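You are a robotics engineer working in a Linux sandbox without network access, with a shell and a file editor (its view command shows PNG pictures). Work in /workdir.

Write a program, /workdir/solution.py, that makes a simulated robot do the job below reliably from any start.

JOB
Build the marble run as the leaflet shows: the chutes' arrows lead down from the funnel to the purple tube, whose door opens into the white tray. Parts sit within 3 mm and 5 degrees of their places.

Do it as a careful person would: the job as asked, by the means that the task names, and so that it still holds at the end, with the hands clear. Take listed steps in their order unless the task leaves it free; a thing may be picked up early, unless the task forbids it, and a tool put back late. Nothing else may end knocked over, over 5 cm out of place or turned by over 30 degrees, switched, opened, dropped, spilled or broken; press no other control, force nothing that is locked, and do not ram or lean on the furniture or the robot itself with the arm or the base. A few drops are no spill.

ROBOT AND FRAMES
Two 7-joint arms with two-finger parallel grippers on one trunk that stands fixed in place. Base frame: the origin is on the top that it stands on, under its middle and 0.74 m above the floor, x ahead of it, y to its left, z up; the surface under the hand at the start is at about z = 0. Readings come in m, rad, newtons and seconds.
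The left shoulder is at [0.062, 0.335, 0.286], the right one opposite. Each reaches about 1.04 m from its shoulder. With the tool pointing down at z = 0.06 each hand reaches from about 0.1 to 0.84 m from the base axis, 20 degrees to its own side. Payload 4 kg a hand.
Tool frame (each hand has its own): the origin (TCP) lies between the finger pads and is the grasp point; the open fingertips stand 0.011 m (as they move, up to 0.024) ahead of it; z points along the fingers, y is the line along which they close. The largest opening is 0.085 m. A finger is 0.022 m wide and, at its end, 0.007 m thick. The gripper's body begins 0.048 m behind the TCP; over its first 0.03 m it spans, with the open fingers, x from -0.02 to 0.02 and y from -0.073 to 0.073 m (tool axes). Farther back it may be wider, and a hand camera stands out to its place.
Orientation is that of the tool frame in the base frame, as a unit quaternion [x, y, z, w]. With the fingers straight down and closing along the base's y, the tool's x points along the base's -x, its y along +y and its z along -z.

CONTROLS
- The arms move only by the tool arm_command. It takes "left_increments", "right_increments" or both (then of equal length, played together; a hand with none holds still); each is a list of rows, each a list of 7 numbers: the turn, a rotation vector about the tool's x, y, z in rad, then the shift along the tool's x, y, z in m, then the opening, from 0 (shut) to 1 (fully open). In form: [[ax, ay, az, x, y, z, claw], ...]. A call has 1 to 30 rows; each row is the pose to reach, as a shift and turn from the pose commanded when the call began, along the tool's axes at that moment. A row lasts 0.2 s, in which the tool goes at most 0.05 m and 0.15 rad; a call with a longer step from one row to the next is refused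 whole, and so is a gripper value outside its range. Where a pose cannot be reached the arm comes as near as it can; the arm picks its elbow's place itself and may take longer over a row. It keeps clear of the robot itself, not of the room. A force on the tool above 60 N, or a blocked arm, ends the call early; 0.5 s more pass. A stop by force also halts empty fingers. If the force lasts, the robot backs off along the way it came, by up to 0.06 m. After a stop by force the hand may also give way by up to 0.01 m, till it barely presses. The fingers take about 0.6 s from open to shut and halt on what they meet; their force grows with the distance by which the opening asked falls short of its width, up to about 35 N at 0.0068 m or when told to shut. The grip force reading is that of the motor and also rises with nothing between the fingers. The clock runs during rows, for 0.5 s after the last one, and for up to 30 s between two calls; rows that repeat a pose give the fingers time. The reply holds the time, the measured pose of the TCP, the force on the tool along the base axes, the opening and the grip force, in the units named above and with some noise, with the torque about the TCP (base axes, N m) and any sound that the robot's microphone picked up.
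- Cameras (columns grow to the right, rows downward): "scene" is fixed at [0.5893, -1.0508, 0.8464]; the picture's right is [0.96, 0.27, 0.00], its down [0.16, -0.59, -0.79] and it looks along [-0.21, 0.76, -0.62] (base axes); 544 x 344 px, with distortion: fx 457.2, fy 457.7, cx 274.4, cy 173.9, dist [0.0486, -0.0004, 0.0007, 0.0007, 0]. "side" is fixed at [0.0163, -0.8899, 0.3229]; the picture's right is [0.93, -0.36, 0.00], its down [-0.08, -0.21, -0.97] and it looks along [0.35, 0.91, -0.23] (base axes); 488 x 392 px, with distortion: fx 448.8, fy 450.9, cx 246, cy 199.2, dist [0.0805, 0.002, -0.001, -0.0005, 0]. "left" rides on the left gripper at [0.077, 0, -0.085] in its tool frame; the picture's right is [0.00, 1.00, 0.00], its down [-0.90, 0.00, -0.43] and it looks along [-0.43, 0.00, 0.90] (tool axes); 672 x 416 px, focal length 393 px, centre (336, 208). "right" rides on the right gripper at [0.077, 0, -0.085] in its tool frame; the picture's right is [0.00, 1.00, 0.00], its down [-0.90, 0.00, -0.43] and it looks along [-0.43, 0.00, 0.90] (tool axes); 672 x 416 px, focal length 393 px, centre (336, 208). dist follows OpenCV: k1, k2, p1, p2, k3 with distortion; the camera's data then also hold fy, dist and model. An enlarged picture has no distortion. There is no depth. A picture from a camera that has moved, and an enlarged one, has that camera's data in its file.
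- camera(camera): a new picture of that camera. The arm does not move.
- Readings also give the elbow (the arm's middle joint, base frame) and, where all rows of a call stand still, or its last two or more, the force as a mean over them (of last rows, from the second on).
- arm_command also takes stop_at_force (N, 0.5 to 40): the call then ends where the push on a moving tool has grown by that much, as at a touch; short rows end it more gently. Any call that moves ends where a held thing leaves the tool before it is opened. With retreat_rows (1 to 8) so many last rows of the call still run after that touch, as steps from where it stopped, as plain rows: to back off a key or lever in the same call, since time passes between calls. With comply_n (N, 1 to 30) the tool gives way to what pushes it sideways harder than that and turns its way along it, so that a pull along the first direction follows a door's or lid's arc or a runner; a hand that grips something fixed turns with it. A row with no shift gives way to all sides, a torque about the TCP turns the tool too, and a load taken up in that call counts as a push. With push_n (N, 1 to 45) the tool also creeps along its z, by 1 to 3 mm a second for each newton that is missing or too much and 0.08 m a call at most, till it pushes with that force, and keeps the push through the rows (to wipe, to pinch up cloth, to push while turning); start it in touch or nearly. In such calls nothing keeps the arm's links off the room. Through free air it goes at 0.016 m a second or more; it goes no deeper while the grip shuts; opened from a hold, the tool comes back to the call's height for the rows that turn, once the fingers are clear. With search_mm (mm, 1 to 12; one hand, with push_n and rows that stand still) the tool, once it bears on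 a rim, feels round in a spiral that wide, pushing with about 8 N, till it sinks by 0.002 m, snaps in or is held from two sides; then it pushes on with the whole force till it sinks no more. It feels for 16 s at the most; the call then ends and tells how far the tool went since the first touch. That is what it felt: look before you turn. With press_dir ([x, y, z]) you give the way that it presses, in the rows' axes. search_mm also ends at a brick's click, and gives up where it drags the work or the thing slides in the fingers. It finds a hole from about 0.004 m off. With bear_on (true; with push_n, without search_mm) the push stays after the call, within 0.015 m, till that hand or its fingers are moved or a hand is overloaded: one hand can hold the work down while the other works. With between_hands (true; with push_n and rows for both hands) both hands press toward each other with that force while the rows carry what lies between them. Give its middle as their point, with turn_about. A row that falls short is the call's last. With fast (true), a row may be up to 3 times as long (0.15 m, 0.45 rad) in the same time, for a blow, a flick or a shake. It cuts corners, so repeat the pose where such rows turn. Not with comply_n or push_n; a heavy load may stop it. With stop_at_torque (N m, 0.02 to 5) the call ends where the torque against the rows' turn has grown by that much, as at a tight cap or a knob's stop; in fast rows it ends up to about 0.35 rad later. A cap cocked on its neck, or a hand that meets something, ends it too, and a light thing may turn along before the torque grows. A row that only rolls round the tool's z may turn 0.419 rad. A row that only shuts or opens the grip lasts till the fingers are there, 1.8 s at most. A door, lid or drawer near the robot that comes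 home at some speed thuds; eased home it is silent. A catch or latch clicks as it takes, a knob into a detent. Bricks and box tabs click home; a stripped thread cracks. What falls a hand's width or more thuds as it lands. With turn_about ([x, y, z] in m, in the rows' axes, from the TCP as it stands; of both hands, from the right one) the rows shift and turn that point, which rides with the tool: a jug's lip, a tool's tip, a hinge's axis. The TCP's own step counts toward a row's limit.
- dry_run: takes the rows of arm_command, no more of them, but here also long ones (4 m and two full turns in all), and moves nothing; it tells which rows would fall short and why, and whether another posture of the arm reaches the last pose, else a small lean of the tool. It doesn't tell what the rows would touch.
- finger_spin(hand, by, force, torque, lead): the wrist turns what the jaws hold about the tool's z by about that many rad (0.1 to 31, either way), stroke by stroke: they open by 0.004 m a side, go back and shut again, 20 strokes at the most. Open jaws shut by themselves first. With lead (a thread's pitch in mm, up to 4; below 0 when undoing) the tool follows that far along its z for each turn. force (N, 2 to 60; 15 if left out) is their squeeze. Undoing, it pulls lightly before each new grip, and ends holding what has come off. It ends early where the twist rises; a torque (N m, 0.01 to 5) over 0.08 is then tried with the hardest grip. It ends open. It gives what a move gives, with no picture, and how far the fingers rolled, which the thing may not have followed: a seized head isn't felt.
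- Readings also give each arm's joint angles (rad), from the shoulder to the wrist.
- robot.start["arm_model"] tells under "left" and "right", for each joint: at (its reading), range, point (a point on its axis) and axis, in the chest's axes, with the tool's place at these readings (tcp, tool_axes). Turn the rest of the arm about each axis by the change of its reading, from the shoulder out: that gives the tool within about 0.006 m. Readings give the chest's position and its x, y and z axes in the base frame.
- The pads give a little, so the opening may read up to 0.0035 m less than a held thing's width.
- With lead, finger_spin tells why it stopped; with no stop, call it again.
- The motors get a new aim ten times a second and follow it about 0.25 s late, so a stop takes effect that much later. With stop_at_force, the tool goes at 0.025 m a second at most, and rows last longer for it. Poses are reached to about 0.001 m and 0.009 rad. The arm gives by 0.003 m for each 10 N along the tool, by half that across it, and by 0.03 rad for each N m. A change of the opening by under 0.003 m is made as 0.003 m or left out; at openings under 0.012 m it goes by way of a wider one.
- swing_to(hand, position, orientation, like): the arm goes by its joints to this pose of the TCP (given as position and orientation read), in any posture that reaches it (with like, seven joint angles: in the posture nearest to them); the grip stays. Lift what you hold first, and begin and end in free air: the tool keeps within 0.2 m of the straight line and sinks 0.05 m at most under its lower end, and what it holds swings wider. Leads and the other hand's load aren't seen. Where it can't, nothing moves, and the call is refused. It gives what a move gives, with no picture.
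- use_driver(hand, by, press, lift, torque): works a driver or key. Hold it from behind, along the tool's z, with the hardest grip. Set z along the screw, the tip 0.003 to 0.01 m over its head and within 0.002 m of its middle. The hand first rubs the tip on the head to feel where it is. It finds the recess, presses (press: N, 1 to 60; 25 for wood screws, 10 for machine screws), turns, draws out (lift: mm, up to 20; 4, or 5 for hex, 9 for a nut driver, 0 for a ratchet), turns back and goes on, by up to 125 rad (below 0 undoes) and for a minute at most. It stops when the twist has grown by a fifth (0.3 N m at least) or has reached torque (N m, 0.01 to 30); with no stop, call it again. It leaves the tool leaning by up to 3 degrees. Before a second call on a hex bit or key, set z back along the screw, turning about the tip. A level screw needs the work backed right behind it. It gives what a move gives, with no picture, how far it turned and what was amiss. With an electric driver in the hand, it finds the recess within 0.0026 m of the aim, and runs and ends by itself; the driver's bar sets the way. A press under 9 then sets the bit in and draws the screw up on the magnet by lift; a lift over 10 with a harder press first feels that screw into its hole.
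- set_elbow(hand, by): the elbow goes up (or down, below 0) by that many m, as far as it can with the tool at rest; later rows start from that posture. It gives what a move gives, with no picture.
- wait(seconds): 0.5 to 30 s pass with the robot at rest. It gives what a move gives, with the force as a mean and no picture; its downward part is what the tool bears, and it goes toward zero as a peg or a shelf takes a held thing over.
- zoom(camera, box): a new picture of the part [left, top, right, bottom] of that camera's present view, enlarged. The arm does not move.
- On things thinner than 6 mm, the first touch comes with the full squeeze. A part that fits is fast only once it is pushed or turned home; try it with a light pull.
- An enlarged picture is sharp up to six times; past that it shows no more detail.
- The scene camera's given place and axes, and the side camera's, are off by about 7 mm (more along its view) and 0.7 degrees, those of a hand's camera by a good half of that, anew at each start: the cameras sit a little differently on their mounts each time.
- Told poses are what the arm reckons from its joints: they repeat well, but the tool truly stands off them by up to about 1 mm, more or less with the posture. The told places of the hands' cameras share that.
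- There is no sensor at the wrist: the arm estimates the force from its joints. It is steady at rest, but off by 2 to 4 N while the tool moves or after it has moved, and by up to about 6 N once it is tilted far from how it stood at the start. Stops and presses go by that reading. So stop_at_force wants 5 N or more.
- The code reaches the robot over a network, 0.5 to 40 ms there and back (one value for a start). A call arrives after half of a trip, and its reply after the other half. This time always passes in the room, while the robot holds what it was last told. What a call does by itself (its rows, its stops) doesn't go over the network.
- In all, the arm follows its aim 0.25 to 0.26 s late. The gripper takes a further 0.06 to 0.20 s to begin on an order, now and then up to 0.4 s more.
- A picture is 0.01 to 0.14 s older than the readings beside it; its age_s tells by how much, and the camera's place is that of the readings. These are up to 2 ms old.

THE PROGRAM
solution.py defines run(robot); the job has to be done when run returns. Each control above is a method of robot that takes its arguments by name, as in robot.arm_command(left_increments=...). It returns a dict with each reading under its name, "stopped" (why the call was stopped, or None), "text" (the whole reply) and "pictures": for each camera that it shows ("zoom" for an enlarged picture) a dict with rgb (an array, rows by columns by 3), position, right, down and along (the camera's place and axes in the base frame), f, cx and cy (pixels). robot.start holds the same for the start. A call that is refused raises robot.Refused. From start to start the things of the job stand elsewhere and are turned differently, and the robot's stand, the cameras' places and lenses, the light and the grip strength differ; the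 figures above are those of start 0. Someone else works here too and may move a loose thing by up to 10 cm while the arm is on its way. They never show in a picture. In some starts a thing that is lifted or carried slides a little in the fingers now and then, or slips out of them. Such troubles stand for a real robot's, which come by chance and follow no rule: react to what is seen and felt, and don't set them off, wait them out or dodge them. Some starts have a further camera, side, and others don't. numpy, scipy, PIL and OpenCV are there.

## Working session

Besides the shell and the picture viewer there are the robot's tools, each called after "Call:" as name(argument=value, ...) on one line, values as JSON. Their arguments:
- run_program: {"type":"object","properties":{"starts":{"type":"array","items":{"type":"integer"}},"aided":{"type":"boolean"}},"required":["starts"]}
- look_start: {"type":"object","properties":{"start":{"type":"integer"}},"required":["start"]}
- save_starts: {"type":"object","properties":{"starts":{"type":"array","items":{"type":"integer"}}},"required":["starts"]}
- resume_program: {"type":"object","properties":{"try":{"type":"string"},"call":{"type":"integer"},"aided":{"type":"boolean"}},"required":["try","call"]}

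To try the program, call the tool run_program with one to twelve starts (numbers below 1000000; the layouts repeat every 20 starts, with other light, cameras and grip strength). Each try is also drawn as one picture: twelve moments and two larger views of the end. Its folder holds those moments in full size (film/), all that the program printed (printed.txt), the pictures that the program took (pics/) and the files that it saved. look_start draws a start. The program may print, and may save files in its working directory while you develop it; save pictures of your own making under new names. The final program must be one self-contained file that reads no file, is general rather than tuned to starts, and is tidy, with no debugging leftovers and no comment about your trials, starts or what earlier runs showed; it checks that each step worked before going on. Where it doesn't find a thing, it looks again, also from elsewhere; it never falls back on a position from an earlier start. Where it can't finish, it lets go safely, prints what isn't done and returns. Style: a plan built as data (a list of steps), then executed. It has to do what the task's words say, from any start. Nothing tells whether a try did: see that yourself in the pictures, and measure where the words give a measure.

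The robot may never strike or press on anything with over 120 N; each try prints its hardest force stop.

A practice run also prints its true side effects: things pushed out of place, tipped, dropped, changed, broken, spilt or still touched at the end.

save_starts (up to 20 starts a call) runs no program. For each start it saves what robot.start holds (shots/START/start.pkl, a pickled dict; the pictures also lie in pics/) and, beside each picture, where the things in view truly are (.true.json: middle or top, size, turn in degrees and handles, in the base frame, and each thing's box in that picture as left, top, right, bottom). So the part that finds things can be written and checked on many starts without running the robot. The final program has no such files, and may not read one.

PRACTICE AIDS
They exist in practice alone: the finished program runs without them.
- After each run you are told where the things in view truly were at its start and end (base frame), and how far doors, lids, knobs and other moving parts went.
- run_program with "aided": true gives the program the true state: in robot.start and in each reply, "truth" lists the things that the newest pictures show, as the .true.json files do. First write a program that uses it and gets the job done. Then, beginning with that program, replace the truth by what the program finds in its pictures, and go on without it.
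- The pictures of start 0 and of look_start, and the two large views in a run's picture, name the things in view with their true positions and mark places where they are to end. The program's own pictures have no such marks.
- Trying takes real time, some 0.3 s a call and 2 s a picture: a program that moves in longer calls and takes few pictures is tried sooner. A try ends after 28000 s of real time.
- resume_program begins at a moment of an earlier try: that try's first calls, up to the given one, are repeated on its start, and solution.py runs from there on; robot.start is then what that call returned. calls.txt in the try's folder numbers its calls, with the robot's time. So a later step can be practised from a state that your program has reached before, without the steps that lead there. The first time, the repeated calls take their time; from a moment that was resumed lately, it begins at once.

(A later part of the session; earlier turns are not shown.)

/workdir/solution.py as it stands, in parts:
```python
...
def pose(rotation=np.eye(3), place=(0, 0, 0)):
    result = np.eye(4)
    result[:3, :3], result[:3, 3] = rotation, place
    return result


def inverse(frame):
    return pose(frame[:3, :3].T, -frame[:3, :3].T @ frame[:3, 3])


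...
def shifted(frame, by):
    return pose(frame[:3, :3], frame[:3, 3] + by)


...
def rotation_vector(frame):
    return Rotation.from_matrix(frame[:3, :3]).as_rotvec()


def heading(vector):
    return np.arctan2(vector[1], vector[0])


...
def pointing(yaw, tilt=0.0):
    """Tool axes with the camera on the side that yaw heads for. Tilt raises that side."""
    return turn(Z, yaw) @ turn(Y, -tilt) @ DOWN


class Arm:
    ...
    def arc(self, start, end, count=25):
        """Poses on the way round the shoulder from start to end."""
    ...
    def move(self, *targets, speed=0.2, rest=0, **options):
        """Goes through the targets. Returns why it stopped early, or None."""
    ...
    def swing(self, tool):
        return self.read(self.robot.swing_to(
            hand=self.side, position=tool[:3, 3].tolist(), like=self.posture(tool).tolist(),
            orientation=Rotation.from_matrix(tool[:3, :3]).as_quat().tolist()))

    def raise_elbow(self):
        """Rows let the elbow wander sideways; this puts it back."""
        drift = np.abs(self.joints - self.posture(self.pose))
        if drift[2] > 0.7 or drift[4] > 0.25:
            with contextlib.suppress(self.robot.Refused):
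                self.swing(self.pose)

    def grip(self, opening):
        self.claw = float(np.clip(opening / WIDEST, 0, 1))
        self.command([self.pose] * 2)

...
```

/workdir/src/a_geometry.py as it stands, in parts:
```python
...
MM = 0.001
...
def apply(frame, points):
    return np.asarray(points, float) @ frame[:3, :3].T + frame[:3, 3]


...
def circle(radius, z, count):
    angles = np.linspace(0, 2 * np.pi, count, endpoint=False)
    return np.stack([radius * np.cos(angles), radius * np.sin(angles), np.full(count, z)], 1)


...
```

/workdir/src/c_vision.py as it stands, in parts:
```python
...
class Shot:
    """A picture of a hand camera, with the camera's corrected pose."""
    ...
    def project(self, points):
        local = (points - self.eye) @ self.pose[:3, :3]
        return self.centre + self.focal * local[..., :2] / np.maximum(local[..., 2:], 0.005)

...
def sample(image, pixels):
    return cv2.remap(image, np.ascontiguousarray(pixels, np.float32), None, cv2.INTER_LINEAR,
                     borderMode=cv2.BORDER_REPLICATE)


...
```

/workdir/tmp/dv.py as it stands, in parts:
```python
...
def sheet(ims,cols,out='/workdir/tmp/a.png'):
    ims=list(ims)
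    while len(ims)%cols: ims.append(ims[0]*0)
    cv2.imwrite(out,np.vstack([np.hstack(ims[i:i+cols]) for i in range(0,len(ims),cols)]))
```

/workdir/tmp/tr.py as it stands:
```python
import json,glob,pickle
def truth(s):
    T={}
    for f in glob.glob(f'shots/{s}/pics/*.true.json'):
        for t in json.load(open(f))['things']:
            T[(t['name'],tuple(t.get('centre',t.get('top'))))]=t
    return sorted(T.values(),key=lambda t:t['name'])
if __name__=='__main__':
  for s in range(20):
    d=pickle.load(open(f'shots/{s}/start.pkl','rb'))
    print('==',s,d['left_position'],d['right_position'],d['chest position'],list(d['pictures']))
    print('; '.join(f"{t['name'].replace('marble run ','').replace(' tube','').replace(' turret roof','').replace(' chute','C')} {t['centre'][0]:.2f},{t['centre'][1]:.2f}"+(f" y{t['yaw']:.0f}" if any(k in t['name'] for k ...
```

View /workdir/tmp/a.png

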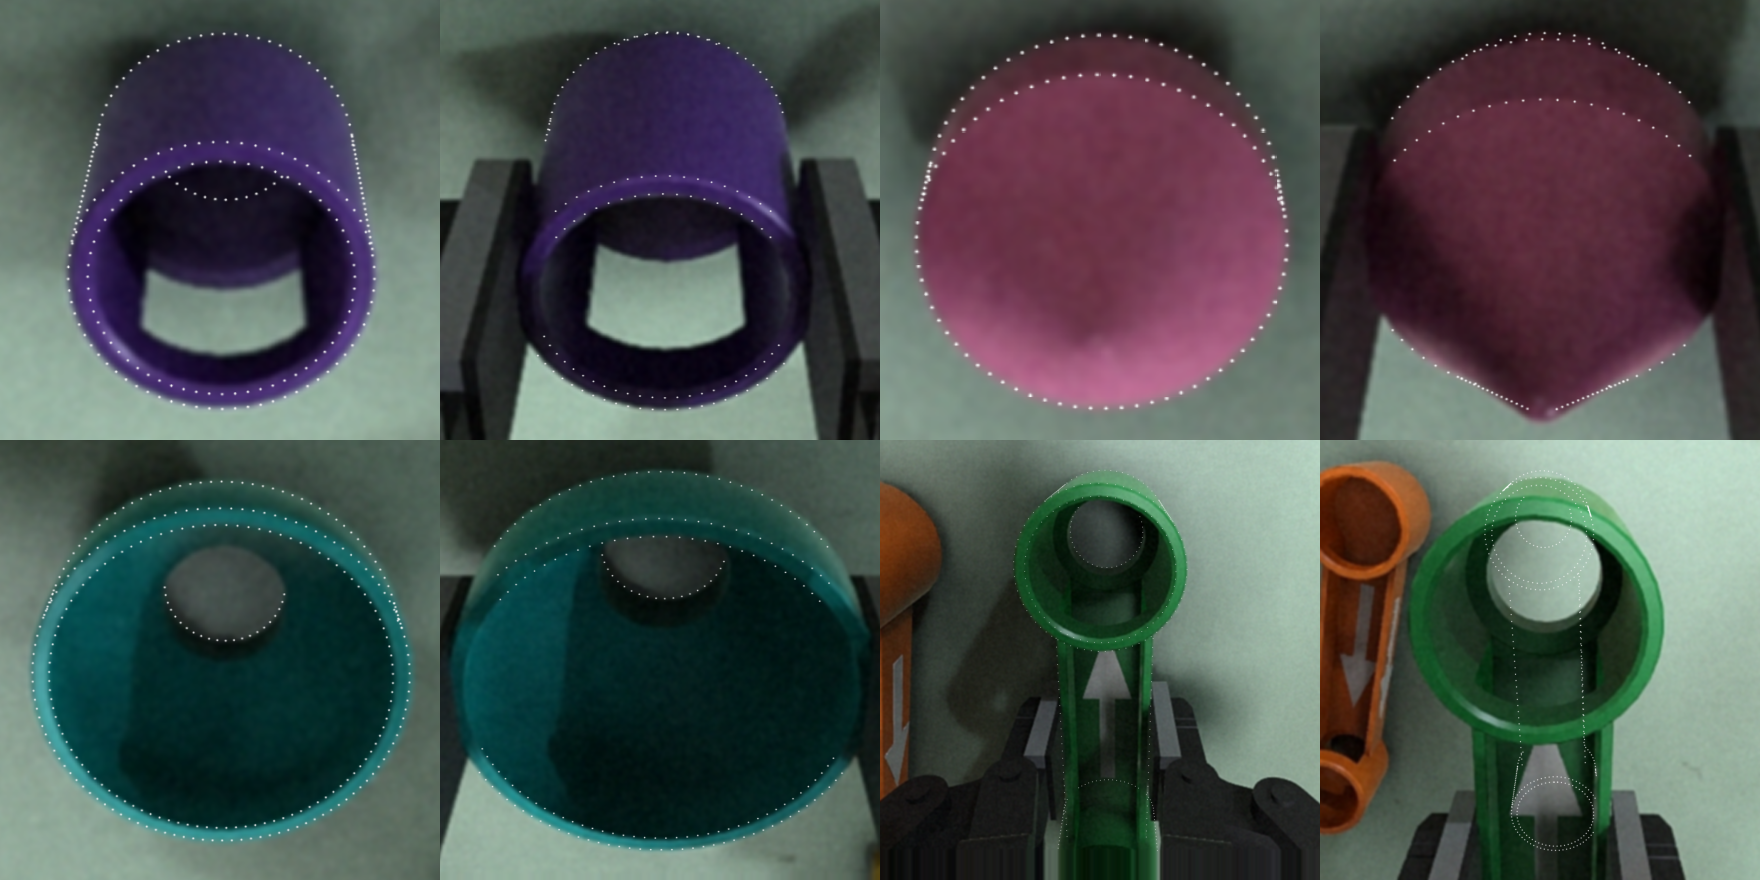

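View /workdir/tmp/b.png

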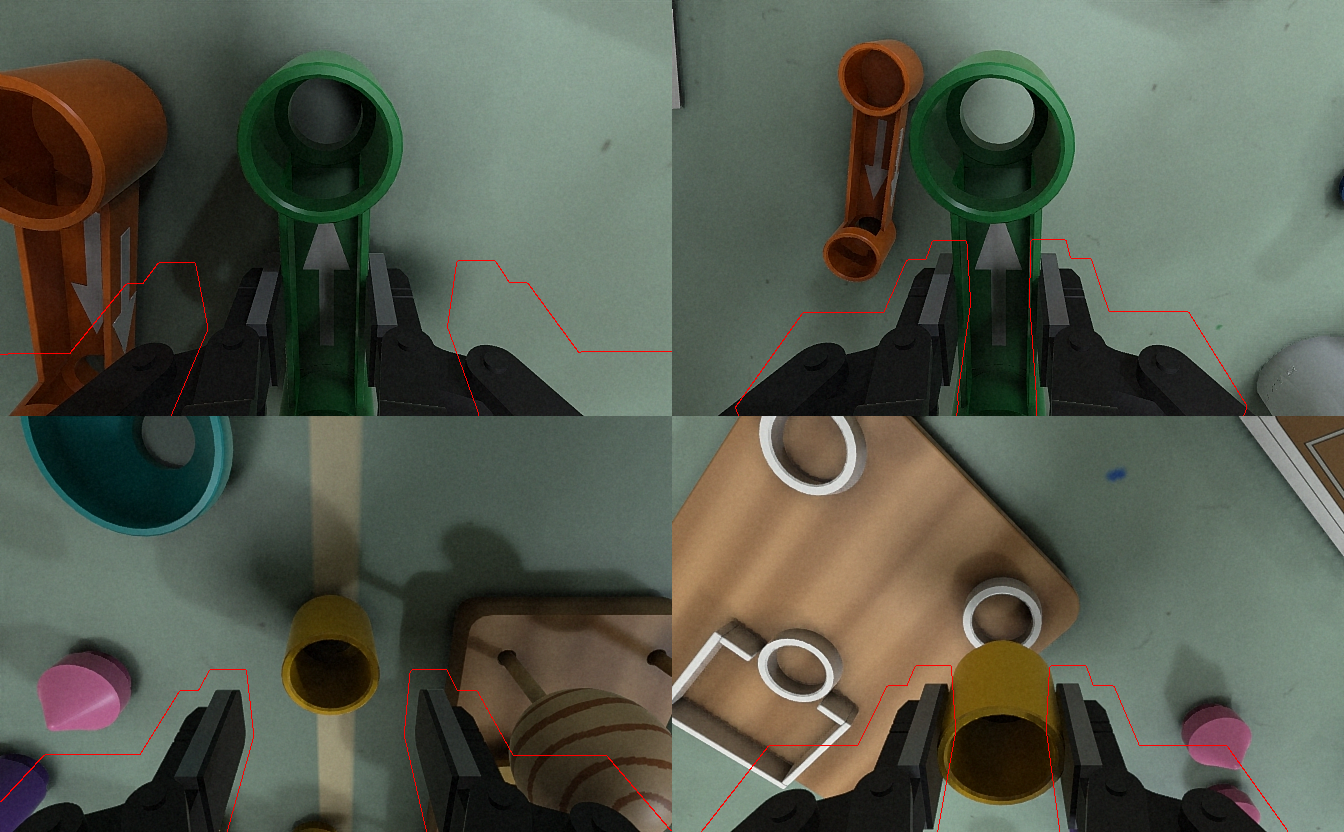

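```bash
cd /workdir; cat > dev/probe2.py <<'E'
import pickle
def run(robot):
    A=Arm(robot,'right');A.move(shifted(A.pose,Z*.08));A.swing(pose(pointing(0,.2),[.44,-.3,.4]));out=[]
    c=robot.start['pictures']['side'];P=np.array([.33,-.52,.22]);hd=heading(P-c['position'])
    d=P+Z*.09-c['position'];u=c['cx']+c['f']*(d@c['right'])/(d@c['along']);v=c['cy']+c['f']*(d@c['down'])/(d@c['along'])
    for yaw,w in((hd-np.pi/2,.052),(hd-np.pi,.052),(hd-np.pi,.036),(hd-np.pi,.075)):
        A.move(*A.arc(A.pose,pose(pointing(yaw),P)));A.raise_elbow();A.grip(w)
        o=robot.zoom(camera='side',box=[int(min(u-160,167)),int(max(v-128,0)),int(min(u-160,167))+320,int(max(v-128,0))+257]);out.append((A.pose,A.width,o['pictures']['zoom']))
    pickle.dump(out,open('g.pkl','wb'))
    L=Arm(robot,'left');L.move(shifted(L.pose,Z*.15));L.swing(pose(pointing(0,.2),[.44,.26,.4]))
    for T in (pose(pointing(0),[.33,-.3,.25]),pose(pointing(-1,-.6),[.1,.27,.05]),pose(pointing(-1),[.12,.25,.15])):
        s=inverse(L.pose)@T
        print(robot.dry_run(left_increments=[[*rotation_vector(s).tolist(),*s[:3,3].tolist(),1.]]))
E
cat src/[a-d]_*.py dev/probe2.py > solution.py
```

```text
(no output)
```

Call:
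run_program(starts=[0], aided=true)

```text
start 0: the program ran to its end; ended at 35 s after 20 calls; force stops 0; side effects: none; picture: runs/008_start0/film.png
truly, at the start (base frame, m): marble run base middle [0.354, -0.013, 0.015], turned -96.0 degrees; purple exit tube middle [0.337, -0.223, 0.022], turned 144.0 degrees; yellow tube middle [0.283, -0.387, 0.022], turned 30.0 degrees; yellow tube middle [0.247, -0.245, 0.022], turned 3.0 degrees; yellow tube middle [0.292, -0.314, 0.022], turned 137.0 degrees; yellow tube middle [0.183, -0.36, 0.022], turned -132.0 degrees; yellow tube middle [0.429, -0.398, 0.022], turned -126.0 degrees; green chute middle [0.365, 0.195, 0.022], turned -77.0 degrees; blue chute middle [0.136, 0.105, 0.022], turned -79.0 degrees; orange chute middle [0.443, 0.214, 0.022], turned 88.0 degrees; red chute middle [0.124, -0.13, 0.022], turned -45.0 degrees; teal funnel middle [0.508, -0.338, 0.019], turned -16.0 degrees; pink turret roof middle [0.401, -0.284, 0.019], turned 21.0 degrees; pink turret roof middle [0.438, -0.223, 0.019], turned -100.0 degrees; marble run leaflet middle [0.654, -0.004, 0.133], turned -93.0 degrees; jupiter ball middle [0.421, -0.475, 0.052], turned -170.0 degrees
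truly, at the end (base frame, m): marble run base middle [0.354, -0.013, 0.015], turned -96.0 degrees; purple exit tube middle [0.337, -0.223, 0.022], turned 144.0 degrees; yellow tube middle [0.283, -0.387, 0.022], turned 30.0 degrees; yellow tube middle [0.247, -0.245, 0.022], turned 3.0 degrees; yellow tube middle [0.292, -0.314, 0.022], turned 137.0 degrees; yellow tube middle [0.183, -0.36, 0.022], turned -132.0 degrees; yellow tube middle [0.429, -0.398, 0.022], turned -126.0 degrees; green chute middle [0.365, 0.195, 0.022], turned -77.0 degrees; blue chute middle [0.136, 0.105, 0.022], turned -79.0 degrees; orange chute middle [0.443, 0.214, 0.022], turned 88.0 degrees; red chute middle [0.124, -0.13, 0.022], turned -45.0 degrees; teal funnel middle [0.508, -0.338, 0.019], turned -16.0 degrees; pink turret roof middle [0.401, -0.284, 0.019], turned 21.0 degrees; pink turret roof middle [0.438, -0.223, 0.019], turned -100.0 degrees; moon ball middle [0.348, -0.537, 0.04], turned 70.0 degrees; uranus ball middle [0.273, -0.473, 0.043], turned 150.0 degrees
 is at the shoulder); short by 0.055 m and 0.122 rad; no clear posture reaches the last pose from here; it does with the tool turned by [0.052, 0.262, 0.0] rad about the base axes)', 'truth': [{'name': 'marble run base', 'centre': [0.354, -0.013, 0.015], 'size': [0.17, 0.21, 0.03], 'yaw': -96.0, 'tilt': 0, 'foot_top_z': [0.0, 0.03]}, {'name': 'purple exit tube', 'centre': [0.337, -0.223, 0.022], 'size': [0.036, 0.036, 0.044], 'yaw': 144.0, 'tilt': 0, 'foot_top_z': [0.0, 0.044]}, {'name': 'yellow tube', 'centre': [0.283, -0.387, 0.022], 'size': [0.036, 0.036, 0.044], 'yaw': 30.0, 'tilt': 0, 'foot_top_z': [0.0, 0.044]}, {'name': 'yellow tube', 'centre': [0.247, -0.245, 0.022], 'size': [0.036, 0.036, 0.044], 'yaw':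 3.0, 'tilt': 0, 'foot_top_z': [0.0, 0.044]}, {'name': 'yellow tube', 'centre': [0.292, -0.314, 0.022], 'size': [0.036, 0.036, 0.044], 'yaw': 137.0, 'tilt': 0, 'foot_top_z': [0.0, 0.044]}, {'name': 'yellow tube', 'centre': [0.183, -0.36, 0.022], 'size': [0.036, 0.036, 0.044], 'yaw': -132.0, 'tilt': 0, 'foot_top_z': [0.0, 0.044]}, {'name': 'yellow tube', 'centre': [0.429, -0.398, 0.022], 'size': [0.036, 0.036, 0.044], 'yaw': -126.0, 'tilt': 0, 'foot_top_z': [0.0, 0.044]}, {'name': 'green chute', 'centre': [0.365, 0.195, 0.022], 'size': [0.146, 0.036, 0.044], 'yaw': -77.0, 'tilt': 0, 'foot_top_z': [0.0, 0.044]}, {'name': 'blue chute', 'centre': [0.136, 0.105, 0.022], 'size': [0.146, 0.036, 0.044], 'yaw': -79.0, 'tilt': 0, 'foot_top_z': [0.0, 0.044]}, {'name': 'orange chute', 'centre': [0.443, 0.214, 0.022], 'size': [0.146, 0.036, 0.044], 'yaw': 88.0, 'tilt': 0, 'foot_top_z': [0.0, 0.044]}, {'name': 'red chute', 'centre': [0.124, -0.13, 0.022], 'size': [0.146, 0.036, 0.044], 'yaw': -45.0, 'tilt': 0, 'foot_top_z': [0.0, 0.044]}, {'name': 'teal funnel', 'centre': [0.508, -0.338, 0.019], 'size': [0.058, 0.058, 0.038], 'yaw': -16.0, 'tilt': 0, 'foot_top_z': [0.0, 0.038]}, {'name': 'pink turret roof', 'centre': [0.401, -0.284, 0.019], 'size': [0.036, 0.036, 0.038], 'yaw': 21.0, 'tilt': 0, 'foot_top_z': [0.0, 0.038]}, {'name': 'pink turret roof', 'centre': [0.438, -0.223, 0.019], 'size': [0.036, 0.036, 0.038], 'yaw': -100.0, 'tilt': 0, 'foot_top_z': [0.0, 0.038]}, {'name': 'moon ball', 'centre': [0.348, -0.537, 0.04], 'size': [0.013, 0.013, 0.07], 'yaw': 70.0, 'tilt': 0, 'foot_top_z': [0.005, 0.076]}, {'name': 'uranus ball', 'centre': [0.273, -0.473, 0.043], 'size': [0.03, 0.03, 0.075], 'yaw': 150.0, 'tilt': 0, 'foot_top_z': [0.005, 0.08]}], 'pictures': {}}
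```

```bash
cd /workdir; sed "s/'truth.*//" runs/008_start0/printed.txt; cat > tmp/g1.py <<'E'
from dv import *
ims=[]
for i,(T,w,p) in enumerate(pickle.load(open('runs/008_start0/g.pkl','rb'))):
    sh=Shot(p);ax=X if i==0 else Y
    a=np.arange(-130,130,.6)*MM;z=np.arange(-260,50,.6)*MM
    G=a[None,:,None]*ax+z[:,None,None]*Z
    im=(255*(np.clip(sample(p['rgb'].astype(np.float32),sh.project(apply(T,G)))[...,::-1]/255,0,1))**.55).astype(np.uint8).copy()
    for k in range(-120,121,20):
        for l in range(-260,41,20): cv2.circle(im,(int((k+130)/.6),int((l+260)/.6)),1 if k%100 or l%100 else 3,(0,0,255),-1)
    ims.append(im)
sheet(ims,4)
E
python3 tmp/g1.py
```

```text
{'stopped': None, 'text': 'every row is in reach', 'every row is in reach': '', 
{'stopped': None, 'text': 'every row is in reach', 'every row is in reach': '', 
{'stopped': None, 'text': 'left hand would fall short: row 1 (row 1: joint 4 at its end (1 is at the shoulder); short by 0.055 m and 0.122 rad; no clear posture reaches the last pose from here; it does with the tool turned by [0.052, 0.262, 0.0] rad about the base axes)', 'left hand would fall short': 'row 1 (row 1: joint 4 at its end (1 is at the shoulder); short by 0.055 m and 0.122 rad; no clear posture reaches the last pose from here; it does with the tool turned by [0.052, 0.262, 0.0] rad about the base axes)', 
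```

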